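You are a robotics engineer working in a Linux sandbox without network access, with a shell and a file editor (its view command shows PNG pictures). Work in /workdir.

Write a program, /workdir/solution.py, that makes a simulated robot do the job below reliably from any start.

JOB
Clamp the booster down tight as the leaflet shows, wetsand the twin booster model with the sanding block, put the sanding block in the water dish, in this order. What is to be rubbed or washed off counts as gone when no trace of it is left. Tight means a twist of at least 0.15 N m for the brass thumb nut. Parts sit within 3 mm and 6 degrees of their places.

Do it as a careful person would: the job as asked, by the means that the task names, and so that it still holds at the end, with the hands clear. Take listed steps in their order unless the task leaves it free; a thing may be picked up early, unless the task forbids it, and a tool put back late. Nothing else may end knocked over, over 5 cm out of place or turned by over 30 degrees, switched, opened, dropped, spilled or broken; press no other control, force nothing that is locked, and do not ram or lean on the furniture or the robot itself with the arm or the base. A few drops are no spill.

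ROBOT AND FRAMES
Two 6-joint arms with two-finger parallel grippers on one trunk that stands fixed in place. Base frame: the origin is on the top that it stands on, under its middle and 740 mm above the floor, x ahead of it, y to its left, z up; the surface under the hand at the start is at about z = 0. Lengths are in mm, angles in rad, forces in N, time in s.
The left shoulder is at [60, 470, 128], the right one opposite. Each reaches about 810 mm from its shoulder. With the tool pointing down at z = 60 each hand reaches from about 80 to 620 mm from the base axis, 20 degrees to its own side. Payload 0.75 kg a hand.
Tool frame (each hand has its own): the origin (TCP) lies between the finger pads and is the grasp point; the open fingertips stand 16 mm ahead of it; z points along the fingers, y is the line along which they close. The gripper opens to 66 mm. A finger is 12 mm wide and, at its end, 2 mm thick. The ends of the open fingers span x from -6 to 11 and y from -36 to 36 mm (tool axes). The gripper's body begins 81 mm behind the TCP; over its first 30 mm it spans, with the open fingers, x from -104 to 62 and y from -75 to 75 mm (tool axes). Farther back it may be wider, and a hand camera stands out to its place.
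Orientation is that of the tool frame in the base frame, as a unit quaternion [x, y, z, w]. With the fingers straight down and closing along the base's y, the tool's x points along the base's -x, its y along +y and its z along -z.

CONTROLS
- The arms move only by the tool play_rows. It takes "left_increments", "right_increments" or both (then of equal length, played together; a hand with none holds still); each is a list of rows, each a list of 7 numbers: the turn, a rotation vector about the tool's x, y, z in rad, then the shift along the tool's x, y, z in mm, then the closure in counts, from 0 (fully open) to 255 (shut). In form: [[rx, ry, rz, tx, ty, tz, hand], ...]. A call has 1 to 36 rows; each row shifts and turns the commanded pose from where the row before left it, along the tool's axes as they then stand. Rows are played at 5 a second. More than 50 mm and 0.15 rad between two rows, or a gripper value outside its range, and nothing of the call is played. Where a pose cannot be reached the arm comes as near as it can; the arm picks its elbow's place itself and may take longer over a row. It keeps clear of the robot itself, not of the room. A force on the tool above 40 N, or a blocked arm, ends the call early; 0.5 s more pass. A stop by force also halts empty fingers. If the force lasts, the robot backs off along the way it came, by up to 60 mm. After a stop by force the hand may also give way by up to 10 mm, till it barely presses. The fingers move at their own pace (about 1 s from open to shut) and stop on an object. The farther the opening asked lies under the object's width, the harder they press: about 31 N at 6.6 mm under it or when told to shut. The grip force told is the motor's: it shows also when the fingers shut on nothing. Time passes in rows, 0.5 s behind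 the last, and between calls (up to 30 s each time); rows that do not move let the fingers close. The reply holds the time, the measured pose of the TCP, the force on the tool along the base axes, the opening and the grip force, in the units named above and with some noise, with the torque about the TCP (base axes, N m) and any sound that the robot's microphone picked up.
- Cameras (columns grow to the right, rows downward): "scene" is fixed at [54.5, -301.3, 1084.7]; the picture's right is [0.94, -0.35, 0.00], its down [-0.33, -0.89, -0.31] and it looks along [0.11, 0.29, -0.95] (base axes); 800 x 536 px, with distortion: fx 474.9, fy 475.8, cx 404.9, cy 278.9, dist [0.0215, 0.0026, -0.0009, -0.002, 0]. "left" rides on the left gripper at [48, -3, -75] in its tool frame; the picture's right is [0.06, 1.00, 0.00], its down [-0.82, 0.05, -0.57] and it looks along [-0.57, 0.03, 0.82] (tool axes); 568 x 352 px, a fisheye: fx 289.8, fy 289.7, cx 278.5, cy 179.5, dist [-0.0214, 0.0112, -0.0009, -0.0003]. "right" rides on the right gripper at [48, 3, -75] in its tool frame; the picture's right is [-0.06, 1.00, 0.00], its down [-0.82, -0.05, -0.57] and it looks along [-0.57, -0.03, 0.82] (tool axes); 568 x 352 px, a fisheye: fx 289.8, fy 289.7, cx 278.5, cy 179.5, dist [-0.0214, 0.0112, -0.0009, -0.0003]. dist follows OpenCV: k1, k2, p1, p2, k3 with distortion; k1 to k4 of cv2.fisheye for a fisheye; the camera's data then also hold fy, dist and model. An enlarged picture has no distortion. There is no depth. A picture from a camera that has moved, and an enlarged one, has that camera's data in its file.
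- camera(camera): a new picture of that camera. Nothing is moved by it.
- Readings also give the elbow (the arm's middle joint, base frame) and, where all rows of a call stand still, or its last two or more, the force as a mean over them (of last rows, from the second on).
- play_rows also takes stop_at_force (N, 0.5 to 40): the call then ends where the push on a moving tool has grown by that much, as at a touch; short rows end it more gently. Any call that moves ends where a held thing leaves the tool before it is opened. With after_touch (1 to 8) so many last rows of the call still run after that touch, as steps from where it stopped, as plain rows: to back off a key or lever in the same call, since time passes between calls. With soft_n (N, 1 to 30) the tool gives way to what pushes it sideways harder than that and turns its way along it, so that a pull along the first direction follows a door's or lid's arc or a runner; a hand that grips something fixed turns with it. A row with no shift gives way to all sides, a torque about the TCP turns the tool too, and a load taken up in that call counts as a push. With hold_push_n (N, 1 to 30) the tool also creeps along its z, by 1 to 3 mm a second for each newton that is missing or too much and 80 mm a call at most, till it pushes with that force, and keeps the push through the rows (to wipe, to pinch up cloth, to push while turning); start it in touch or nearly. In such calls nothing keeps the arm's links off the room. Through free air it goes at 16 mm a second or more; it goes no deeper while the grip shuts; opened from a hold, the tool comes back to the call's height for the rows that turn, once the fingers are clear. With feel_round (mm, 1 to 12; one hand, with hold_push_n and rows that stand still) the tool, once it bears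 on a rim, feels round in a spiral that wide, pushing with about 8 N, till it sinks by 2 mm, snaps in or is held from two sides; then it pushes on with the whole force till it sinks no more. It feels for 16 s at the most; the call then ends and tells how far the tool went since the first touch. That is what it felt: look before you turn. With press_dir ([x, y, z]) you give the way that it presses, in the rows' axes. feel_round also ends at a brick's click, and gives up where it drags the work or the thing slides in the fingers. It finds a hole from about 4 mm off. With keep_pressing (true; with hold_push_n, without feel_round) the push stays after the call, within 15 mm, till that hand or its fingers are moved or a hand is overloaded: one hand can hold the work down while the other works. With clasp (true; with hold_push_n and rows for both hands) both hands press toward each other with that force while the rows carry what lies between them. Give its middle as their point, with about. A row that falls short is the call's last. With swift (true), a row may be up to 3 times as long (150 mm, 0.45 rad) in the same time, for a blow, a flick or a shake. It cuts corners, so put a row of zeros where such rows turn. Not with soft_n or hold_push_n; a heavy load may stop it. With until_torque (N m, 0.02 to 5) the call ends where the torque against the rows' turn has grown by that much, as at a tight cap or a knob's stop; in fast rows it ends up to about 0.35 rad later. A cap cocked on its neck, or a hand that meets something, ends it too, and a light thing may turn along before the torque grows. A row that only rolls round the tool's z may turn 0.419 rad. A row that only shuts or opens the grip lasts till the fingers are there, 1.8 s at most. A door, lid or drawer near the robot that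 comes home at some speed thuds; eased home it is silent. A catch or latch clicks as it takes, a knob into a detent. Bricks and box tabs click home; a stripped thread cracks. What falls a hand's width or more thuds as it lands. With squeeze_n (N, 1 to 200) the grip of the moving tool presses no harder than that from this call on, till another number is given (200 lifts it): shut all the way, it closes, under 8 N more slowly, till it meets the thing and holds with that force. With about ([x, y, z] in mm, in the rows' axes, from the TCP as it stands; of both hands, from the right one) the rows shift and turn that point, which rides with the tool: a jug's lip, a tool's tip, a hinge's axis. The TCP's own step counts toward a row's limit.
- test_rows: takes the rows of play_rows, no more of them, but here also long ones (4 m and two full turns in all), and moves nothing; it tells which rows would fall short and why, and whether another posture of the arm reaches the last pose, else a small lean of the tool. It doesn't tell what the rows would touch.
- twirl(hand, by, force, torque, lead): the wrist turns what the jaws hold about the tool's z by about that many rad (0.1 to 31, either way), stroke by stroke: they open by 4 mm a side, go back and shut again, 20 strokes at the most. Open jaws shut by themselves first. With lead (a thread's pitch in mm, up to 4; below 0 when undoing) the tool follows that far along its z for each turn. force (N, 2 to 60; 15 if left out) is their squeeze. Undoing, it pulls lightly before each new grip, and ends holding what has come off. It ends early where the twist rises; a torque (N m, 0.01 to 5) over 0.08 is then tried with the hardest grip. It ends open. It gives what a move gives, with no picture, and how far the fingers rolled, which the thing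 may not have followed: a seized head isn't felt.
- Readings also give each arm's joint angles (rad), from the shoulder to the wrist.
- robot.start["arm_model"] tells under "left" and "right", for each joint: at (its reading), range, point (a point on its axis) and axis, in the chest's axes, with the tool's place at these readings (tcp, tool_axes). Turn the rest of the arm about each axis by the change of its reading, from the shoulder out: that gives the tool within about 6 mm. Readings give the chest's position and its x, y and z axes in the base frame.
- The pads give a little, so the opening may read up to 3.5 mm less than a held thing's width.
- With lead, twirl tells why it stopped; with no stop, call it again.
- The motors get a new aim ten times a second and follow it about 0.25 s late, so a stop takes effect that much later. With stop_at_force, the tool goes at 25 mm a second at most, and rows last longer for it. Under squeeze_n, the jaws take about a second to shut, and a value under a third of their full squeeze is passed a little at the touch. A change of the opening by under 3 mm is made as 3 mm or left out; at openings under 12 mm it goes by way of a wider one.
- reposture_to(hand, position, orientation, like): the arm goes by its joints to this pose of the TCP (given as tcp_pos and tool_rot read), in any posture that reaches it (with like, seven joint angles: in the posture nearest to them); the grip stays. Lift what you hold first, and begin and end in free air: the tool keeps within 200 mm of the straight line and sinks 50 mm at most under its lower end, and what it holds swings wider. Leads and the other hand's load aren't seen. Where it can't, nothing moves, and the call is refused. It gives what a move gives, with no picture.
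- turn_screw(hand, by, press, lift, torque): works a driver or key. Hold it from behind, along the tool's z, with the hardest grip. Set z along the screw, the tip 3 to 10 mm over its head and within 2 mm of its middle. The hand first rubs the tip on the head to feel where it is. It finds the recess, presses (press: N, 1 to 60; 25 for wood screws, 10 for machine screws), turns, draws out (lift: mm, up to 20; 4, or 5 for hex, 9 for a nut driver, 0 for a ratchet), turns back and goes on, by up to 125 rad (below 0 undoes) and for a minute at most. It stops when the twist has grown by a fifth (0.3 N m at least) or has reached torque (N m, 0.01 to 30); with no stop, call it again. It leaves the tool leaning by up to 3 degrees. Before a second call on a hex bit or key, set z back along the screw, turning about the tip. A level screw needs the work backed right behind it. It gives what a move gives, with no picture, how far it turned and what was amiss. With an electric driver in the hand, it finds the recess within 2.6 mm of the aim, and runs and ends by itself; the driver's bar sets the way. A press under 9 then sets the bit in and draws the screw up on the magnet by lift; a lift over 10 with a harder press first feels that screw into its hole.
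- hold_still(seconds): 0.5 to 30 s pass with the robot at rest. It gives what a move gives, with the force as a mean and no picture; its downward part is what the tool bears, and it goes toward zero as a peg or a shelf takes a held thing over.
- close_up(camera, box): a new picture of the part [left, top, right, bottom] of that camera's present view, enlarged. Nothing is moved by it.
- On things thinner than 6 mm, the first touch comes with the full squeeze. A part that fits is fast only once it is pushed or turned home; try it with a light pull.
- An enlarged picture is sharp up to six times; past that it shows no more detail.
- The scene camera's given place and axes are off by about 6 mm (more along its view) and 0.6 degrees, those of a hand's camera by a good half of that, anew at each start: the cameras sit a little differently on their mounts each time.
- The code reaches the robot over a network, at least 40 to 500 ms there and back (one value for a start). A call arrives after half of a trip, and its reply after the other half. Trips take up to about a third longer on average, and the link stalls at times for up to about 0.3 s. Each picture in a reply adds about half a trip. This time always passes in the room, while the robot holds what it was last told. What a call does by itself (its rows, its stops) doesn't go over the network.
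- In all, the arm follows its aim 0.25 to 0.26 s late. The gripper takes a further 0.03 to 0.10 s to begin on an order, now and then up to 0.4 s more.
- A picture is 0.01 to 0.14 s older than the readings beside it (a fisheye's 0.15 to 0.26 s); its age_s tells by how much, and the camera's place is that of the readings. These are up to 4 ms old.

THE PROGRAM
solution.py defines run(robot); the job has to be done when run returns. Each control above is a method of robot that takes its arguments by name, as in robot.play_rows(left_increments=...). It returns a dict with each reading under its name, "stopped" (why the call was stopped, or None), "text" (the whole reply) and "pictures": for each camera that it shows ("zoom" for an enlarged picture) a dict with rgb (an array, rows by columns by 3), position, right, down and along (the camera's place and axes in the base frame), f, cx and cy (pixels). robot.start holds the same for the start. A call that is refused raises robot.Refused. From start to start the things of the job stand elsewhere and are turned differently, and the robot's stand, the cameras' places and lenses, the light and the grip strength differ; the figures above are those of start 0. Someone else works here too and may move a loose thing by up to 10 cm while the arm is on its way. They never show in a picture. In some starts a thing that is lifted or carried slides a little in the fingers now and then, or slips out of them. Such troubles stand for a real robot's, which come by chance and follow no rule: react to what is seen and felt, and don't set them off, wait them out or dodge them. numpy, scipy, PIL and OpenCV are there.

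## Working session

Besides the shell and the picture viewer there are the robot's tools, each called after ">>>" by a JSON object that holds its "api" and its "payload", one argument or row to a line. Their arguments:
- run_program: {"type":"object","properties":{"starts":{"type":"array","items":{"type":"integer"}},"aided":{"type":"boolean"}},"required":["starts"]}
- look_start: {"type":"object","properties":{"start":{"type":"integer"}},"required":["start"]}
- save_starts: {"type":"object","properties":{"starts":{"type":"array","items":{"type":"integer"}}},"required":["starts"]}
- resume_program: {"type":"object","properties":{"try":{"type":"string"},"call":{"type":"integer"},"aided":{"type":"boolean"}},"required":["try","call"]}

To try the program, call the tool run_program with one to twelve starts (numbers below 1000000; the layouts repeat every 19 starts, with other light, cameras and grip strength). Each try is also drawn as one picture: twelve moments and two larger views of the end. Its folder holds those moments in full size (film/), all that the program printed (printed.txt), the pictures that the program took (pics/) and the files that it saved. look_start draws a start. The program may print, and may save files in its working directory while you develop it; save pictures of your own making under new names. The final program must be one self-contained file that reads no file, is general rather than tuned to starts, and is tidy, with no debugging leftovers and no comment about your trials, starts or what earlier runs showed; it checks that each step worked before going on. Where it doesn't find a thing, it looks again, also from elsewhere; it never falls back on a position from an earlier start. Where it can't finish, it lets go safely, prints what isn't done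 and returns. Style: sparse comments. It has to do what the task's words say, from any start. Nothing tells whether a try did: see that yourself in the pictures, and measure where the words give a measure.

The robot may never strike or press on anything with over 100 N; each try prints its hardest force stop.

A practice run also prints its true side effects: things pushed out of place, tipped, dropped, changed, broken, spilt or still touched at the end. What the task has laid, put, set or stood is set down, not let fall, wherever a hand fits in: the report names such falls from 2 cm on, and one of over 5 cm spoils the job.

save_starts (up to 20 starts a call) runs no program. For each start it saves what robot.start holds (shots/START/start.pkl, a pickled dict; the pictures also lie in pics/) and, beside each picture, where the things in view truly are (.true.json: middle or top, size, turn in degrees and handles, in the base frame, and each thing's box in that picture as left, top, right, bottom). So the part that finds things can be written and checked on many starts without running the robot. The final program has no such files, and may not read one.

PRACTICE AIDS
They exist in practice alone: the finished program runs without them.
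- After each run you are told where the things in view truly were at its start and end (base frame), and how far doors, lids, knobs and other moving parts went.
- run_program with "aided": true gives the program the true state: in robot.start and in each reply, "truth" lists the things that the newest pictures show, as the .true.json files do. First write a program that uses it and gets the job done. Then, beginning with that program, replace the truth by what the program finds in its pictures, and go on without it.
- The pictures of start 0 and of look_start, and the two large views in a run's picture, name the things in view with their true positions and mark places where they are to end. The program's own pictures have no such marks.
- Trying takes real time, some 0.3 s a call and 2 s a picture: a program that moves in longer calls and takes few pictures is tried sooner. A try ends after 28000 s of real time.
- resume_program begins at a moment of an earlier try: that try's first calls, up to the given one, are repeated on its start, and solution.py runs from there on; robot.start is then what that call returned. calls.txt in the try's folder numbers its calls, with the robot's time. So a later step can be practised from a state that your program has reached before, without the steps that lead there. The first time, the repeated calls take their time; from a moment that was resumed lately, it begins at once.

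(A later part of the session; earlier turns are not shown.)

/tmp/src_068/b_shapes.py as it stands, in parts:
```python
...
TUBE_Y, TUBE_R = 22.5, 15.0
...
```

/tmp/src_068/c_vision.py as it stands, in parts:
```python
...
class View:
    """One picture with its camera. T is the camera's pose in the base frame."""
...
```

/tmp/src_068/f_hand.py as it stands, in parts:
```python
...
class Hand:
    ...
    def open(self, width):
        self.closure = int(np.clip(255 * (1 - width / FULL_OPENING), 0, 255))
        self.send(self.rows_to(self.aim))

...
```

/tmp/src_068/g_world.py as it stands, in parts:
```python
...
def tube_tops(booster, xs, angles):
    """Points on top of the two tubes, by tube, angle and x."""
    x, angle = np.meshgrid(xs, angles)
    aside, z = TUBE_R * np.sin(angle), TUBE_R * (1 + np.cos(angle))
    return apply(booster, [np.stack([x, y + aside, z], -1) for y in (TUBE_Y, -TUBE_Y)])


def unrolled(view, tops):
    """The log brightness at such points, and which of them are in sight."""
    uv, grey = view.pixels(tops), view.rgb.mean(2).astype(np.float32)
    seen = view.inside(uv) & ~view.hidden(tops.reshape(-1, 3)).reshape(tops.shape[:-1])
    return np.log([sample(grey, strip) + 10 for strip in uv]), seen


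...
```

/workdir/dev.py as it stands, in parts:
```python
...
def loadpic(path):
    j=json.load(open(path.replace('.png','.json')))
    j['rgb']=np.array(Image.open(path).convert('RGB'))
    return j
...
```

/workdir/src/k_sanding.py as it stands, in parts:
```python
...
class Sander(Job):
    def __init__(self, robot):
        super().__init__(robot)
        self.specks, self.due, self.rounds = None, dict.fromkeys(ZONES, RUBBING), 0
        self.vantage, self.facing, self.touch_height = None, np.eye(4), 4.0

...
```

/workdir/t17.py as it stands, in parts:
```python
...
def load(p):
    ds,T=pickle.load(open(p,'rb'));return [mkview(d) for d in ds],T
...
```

View /workdir/runs/068_start476/film.png

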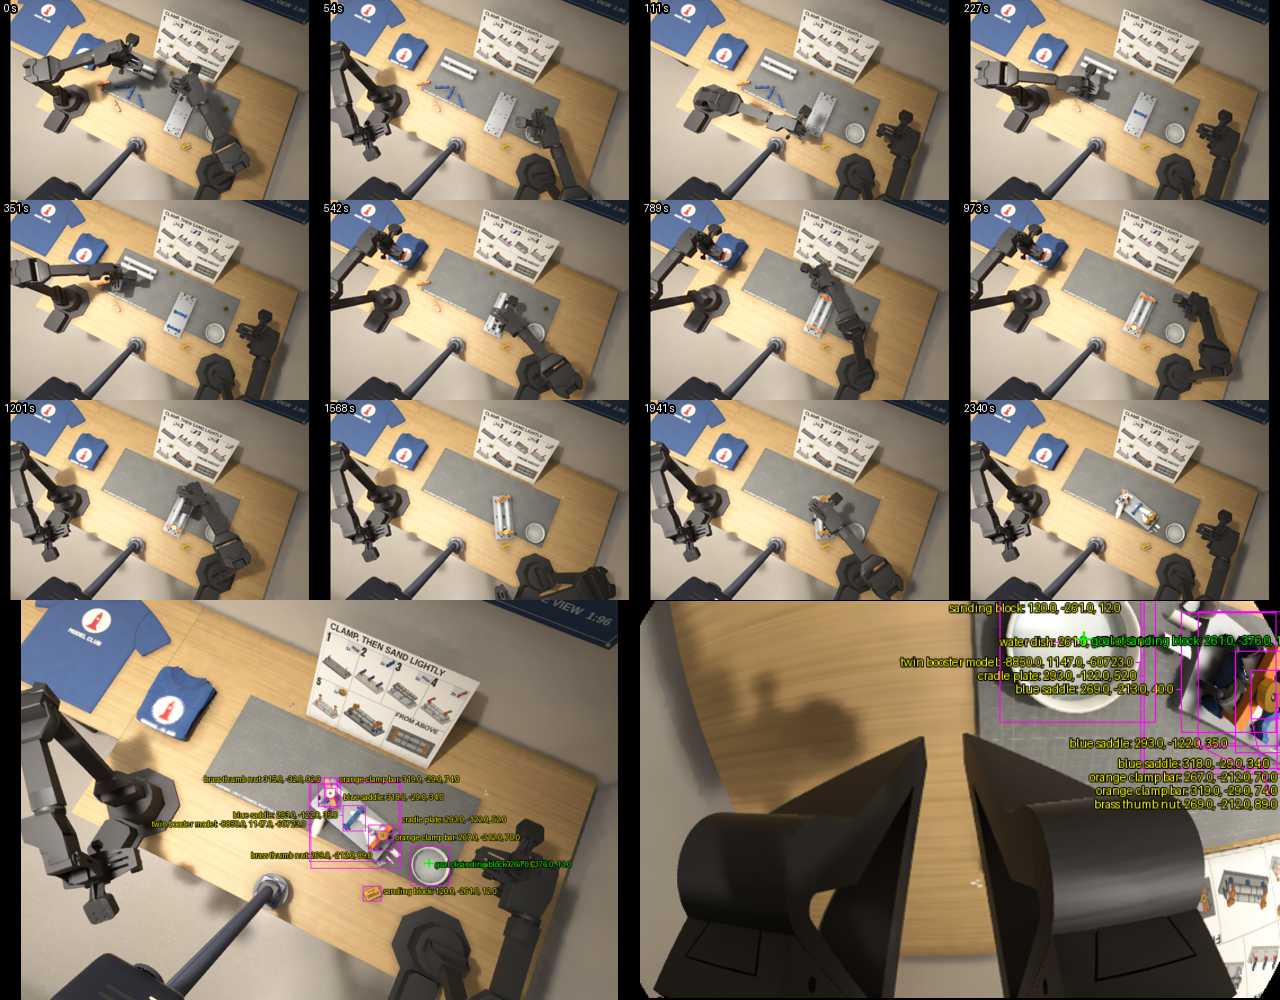

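```bash
cd /workdir; grep -n "ENDS" t65.py t74.py t75.py | cut -c1-220; echo; cat t74.py; echo ------; cat t75.py; echo -----; sed -n 1,30p t65.py | cut -c1-260
```

```text
t65.py:3:ENDS={450:(310,0,90),462:(280,-225,9),463:(309,-152,90),464:(315,-87,22),465:(318,-90,150),466:(272,-73,27),467:(307,-132,90),468:(274,-124,169),469:(311,1,90),470:(269,-61,30),471:(296,-70,90),451:(268,-63,30),
t65.py:9:    x,y,a=ENDS[s]
t74.py:4:ENDS=eval(re.search(r'ENDS=(.*)',open('t65.py').read())[1])
t74.py:9:    x,y,a=ENDS[s]; out=[]

"""Offline: cache the photographs' views and booster fits."""
from dev import *
import sys,glob,re
ENDS=eval(re.search(r'ENDS=(.*)',open('t65.py').read())[1])
for item in sys.argv[1:]:
    r,s=item.split(':'); s=int(s); d=f'runs/{r}_start{s}'
    ns=sorted(int(os.path.basename(f).split('_')[0]) for f in glob.glob(d+'/pics/*_zoom.png'))
    tr=[n for n in ns if n+1 in ns and n+2 in ns and n-1 not in ns and n+3 not in ns and n>450]
    x,y,a=ENDS[s]; out=[]
    for n in tr:
        vs=[View(loadpic(f'{d}/pics/{n+k:03d}_zoom.png')) for k in range(3)]
        th=Thing('booster',pose((x,y,BOARD_TOP+BOOSTER_SEAT),rot(EZ*a*DEG)),30.0)
        fit=max((best_fit(vs[0],th.shape,sweep(vs[0],th.shape,turned(moved(th.T,dz*EZ),8,2),30),belief((10,10,8),(5,5,6))) for dz in (0,-8,8)),key=lambda f:f.score)
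        out.append((d,n,by_seams(vs[0],fit.T)))
    pickle.dump(out,open(f'/tmp/ph_{s}.pkl','wb')); print(s,tr,flush=True)
------
from dev import *
import sys
G=Sander.__init__.__globals__; G['dbg']=lambda *a:None
rows=[]
for s in sys.argv[1:]:
    ph=pickle.load(open(f'/tmp/ph_{s}.pkl','rb')); gs=[]; ims=[]
    for d,n,T in ph:
        vs=[View(loadpic(f'{d}/pics/{n+k:03d}_zoom.png')) for k in (1,2)]
        gs.append(np.array([grain(v,T) for v in vs]))
        g=np.mean([unrolled(v,tube_tops(T,np.arange(-70*3,75*3)/3,np.arange(-27,28)/3/TUBE_R))[0] for v in vs],0)
        ims.append(np.clip(128+np.vstack([cv2.GaussianBlur(q,(0,0),1.2)-cv2.blur(cv2.GaussianBlur(q,(0,0),1.2),(45,1)) for q in g])*1800,0,255).astype(np.uint8))
    print(s,'clipped %.2f'%(g>np.log(260)).mean(),'max %.0f'%(np.exp(g.max())-10),'self',(100*traces(gs[0],gs[0])).round().astype(int).ravel())
    for g in gs[1:]: print('      left',(100*traces(gs[0],g)).round().astype(int).ravel())
    im=cv2.resize(np.hstack([ims[0],ims[-1]]),None,fx=1.3,fy=1.1); cv2.putText(im,s,(2,14),0,0.5,255,1); rows.append(np.pad(im,((0,5),(0,0))))
cv2.imwrite('v/m.png',np.vstack(rows))
-----
from dev import *
import sys,glob,re
ENDS={450:(310,0,90),462:(280,-225,9),463:(309,-152,90),464:(315,-87,22),465:(318,-90,150),466:(272,-73,27),467:(307,-132,90),468:(274,-124,169),469:(311,1,90),470:(269,-61,30),471:(296,-70,90),451:(268,-63,30),452:(296,-72,90),453:(286,-68,167),454:(311,-53,9
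rows=[]
for s in map(int,sys.argv[2:]):
    d=f'runs/{sys.argv[1]}_start{s}'
    ns=sorted(int(os.path.basename(f).split('_')[0]) for f in glob.glob(d+'/pics/*_zoom.png'))
    tr=[n for n in ns if n+1 in ns and n+2 in ns and n-1 not in ns and n+3 not in ns and n>500]
    x,y,a=ENDS[s]
    out=[];info=[]
    for n in (tr[-2] if len(tr)>1 else tr[-1],tr[-1]):
        vs=[View(loadpic(f'{d}/pics/{n+k:03d}_zoom.png')) for k in range(3)]
        th=Thing('booster',pose((x,y,BOARD_TOP+BOOSTER_SEAT),rot(EZ*a*DEG)),30.0)
        fits=[]
        for dz in (0,-8,8):
            st=sweep(vs[0],th.shape,turned(moved(th.T,dz*EZ),8,2),30)
            fits.append(best_fit(vs[0],th.shape,st,belief((10,10,8),(5,5,6))))
        fit=max(fits,key=lambda f:f.score)
        T=by_seams(vs[0],fit.T)
        strips=[]
        for V_ in vs[1:]:
            g,seen=unrolled(V_,tube_tops(T,np.arange(-75*3,80*3)/3,np.arange(-33,34)/3/TUBE_R))
            strips.append([cv2.GaussianBlur(q,(0,0),1.2)-cv2.blur(cv2.GaussianBlur(q,(0,0),1.2),(45,1)) for q in g])
        out.append(np.clip(128+np.vstack(list(np.mean(strips,0)))*1800,0,255).astype(np.uint8)); info.append((n,round(fit.score,2)))
    print(s,tr,info)
    im=cv2.resize(np.hstack(out),None,fx=1.5,fy=1.5); cv2.putText(im,str(s),(2,14),0,0.5,255,1)
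    rows.append(np.pad(im,((0,5),(0,0))))
cv2.imwrite('v/m.png',np.vstack(rows))
```

```bash
cd /workdir; for s in 472 473 474 475 477 478 479 480 481; do echo "== $s"; cat runs/068_start$s/printed.txt | cut -c1-200; done; ls runs/068_start472
```

```text
== 472
== 473
== 474
fitting a saddle: the saddle is not where it was seen
== 475
sanding: the block is not where it was seen
== 477
fitting a saddle: the right arm did not get there (it fell short)
fitting a saddle: the right arm did not get there (it fell short)
fitting a saddle: the right arm did not get there (it fell short)
fitting a saddle: the right arm did not get there (it fell short)
== 478
== 479
fitting a saddle: the saddle is not where it was seen
== 480
fitting a saddle: the saddle is not where it was seen
== 481
fitting a saddle: the saddle is not where it was seen
calls.txt
film
film.png
pics
printed.txt
solution.py
```

```bash
cd /workdir; sed -i '3s/ENDS={/ENDS={472:(285,-71,168),473:(310,-51,90),474:(310,-50,90),475:(322,-134,0),477:(260,1,90),478:(311,-120,8),479:(250,-13,23),480:(294,-63,89),481:(278,-226,9),/' t65.py
for s in 472 473 474 475 477 478 479 480 481; do timeout 200 python t74.py 068:$s & done; wait
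timeout 120 python t75.py 472 473 474 475 477 478 479 480 481; cmp solution.py /tmp/final_068.py && cmp solution.py runs/068_start481/solution.py && echo same
```

```text
[0] seams 1 -0.0 8.7 next 6.7
[0] seams 1 0.8 13.1 next 3.6
[0] seams 1 0.4 11.1 next 5.7
[0] seams 1 0.4 12.1 next 5.9
[0] seams 1 -1.0 9.6 next 1.5
[0] seams 1 -0.0 14.9 next 6.1
[0] seams 1 -0.0 14.3 next 9.6
[0] seams 1 -0.0 14.3 next 10.0
[0] seams 1 -0.6 14.2 next 6.2
[0] seams 1 -0.8 20.4 next 11.5
477 [767, 1091]
[0] seams 1 -0.0 15.7 next 6.8
472 [650, 941]
[0] seams 1 -0.4 17.3 next 10.9
479 [618, 950]
[0] seams 1 -0.6 20.3 next 8.9
473 [609, 909]
[0] seams 1 -0.0 15.6 next 11.4
475 [696, 1019]
[0] seams 1 0.2 18.7 next 11.1
478 [650, 994]
[0] seams 1 -0.4 16.5 next 5.8
[0] seams 1 -0.4 20.0 next 13.1
481 [778, 1070]
[0] seams 1 -1.0 18.0 next 8.0
480 [702, 998]
[0] seams 1 -0.0 16.2 next 6.0
474 [695, 1015, 1184]
472 clipped 0.00 max 249 self [108 112 113 118 117 133 121 122 126 121]
      left [ 6  7  8  8  9 25 10  7 10 21]
473 clipped 0.00 max 251 self [104 104 105 106 109   0 109  57  21  17]
      left [20  4  3  4 13  0 19  7 18 20]
474 clipped 0.06 max 255 self [105 108  74  15   2 101 105 107 104 102]
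      left [ 5  4  5  2  1  7  7 17  8 29]
      left [ 4  5  6  4  1  7 10  5 10 32]
475 clipped 0.13 max 255 self [102 103 102 102 102 103  55 102 105 101]
      left [ 6  6  4  6  6  6 13  4 23 11]
477 clipped 0.10 max 255 self [117 108 114  50  41 105 111   3 111 112]
      left [12 11 17 11 10  7  9  5 12 39]
478 clipped 0.00 max 247 self [111 109 107 107 108 110 111 110  52 109]
      left [ 6  5  6  5  5  6  7  7 10  9]
479 clipped 0.13 max 255 self [101 101  53 103 101 102 106 103 104  60]
      left [29  6  6  8  7 20 10  4  7 13]
480 clipped 0.00 max 242 self [102 102 103 104 103 102 103   8 102 101]
      left [ 5  3  2  4  8 12 13  3  5  8]
481 clipped 0.03 max 252 self [ 94 102 105 106 101 102 102 101 103  53]
      left [ 6  6  7  7  7 10  8  8  6  7]
same
```

View /workdir/v/m.png

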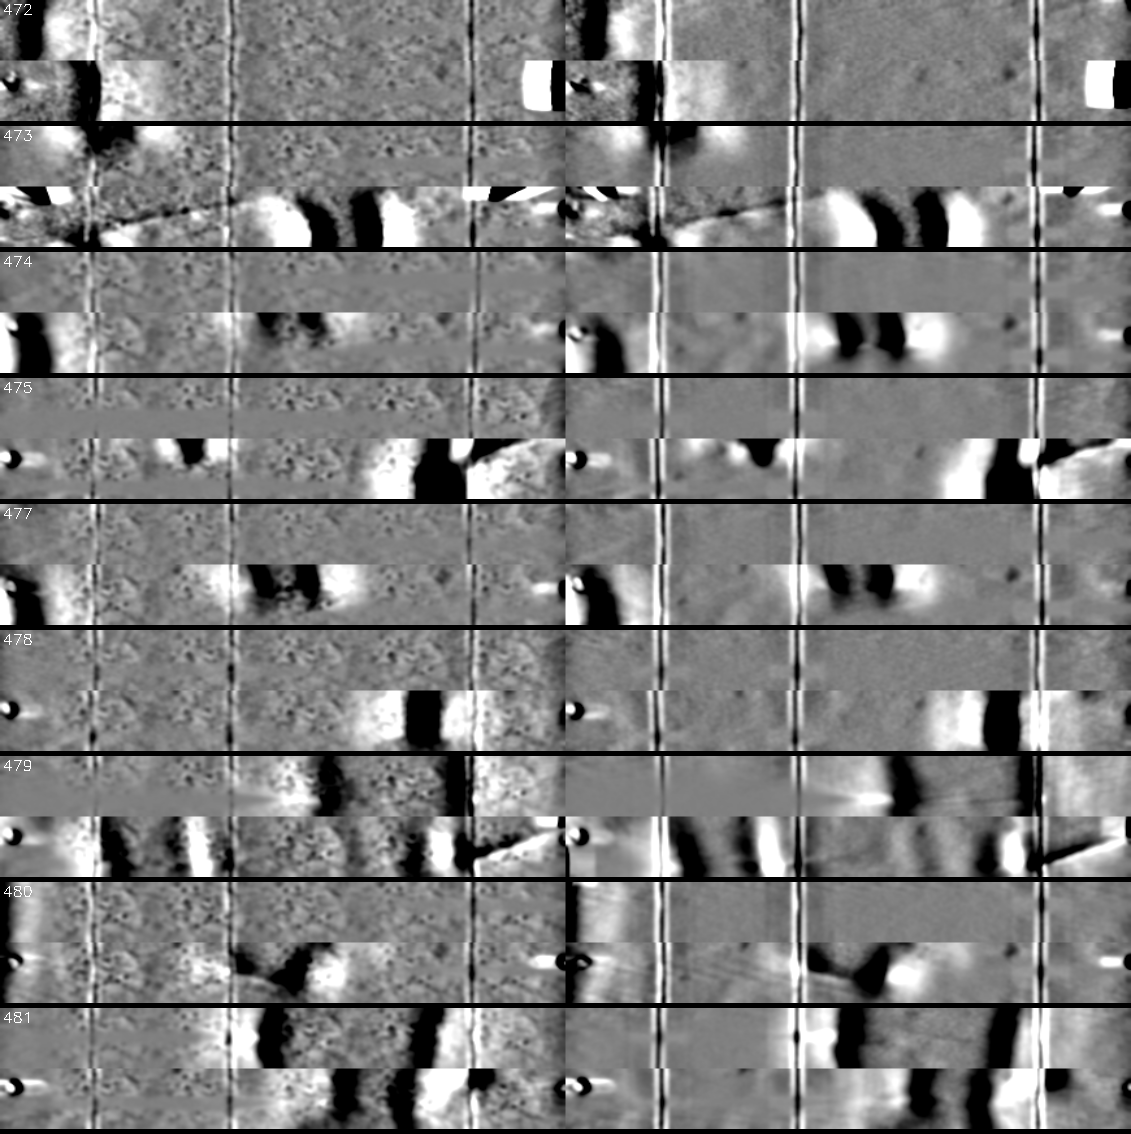

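```bash
cd /workdir; cat > t79.py <<'E'
from dev import *
import sys
G=Sander.__init__.__globals__; G['dbg']=lambda *a:None
rows=[]
for s in sys.argv[1:]:
    if not os.path.exists(f'/tmp/ph_{s}.pkl'): print('none',s); continue
    ph=pickle.load(open(f'/tmp/ph_{s}.pkl','rb')); ims=[]; dep=[]
    for d,n,T in ph:
        vs=[View(loadpic(f'{d}/pics/{n+k:03d}_zoom.png')) for k in (1,2)]
        g=np.mean([unrolled(v,tube_tops(T,np.arange(-10*6,72*6)/6,np.arange(-60,61)/6/TUBE_R))[0] for v in vs],0)
        h=[cv2.GaussianBlur(q,(0,0),2)-cv2.blur(cv2.GaussianBlur(q,(0,0),2),(90,1)) for q in g]
        dep.append(round(float(h[1][5:60,300:335].min()),3))
        ims.append(np.clip(128+np.vstack(h)*1800,0,255).astype(np.uint8))
    print(s,len(ph),'dot depth per look',dep)
    im=np.hstack([ims[0],ims[-1]]); cv2.putText(im,s,(2,14),0,0.5,255,1); rows.append(np.pad(im,((0,5),(0,0))))
cv2.imwrite('v/m2.png',np.vstack(rows))
E
timeout 100 python t79.py 472 474 480 471
```

```text
472 2 dot depth per look [-0.04, -0.047]
474 3 dot depth per look [-0.047, -0.052, -0.055]
480 2 dot depth per look [-0.046, -0.057]
471 2 dot depth per look [-0.055, -0.061]
```

View /workdir/v/m2.png

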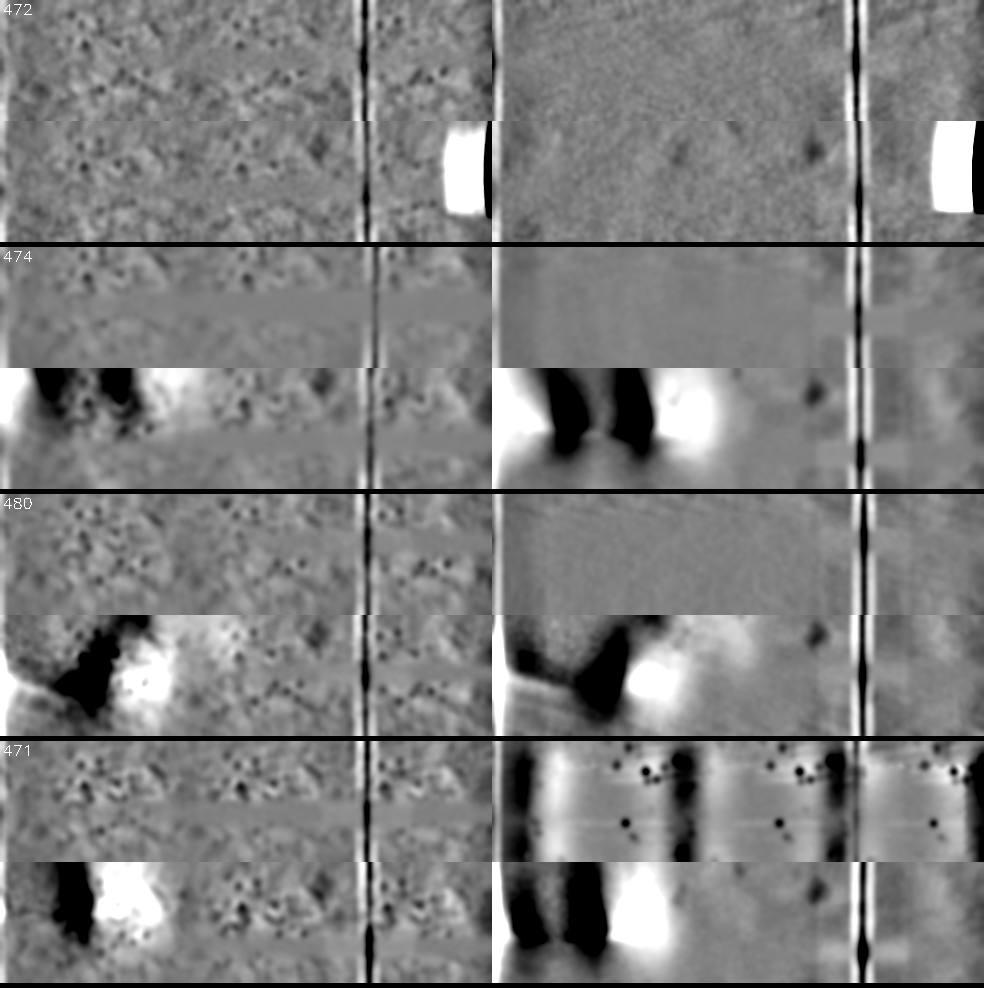

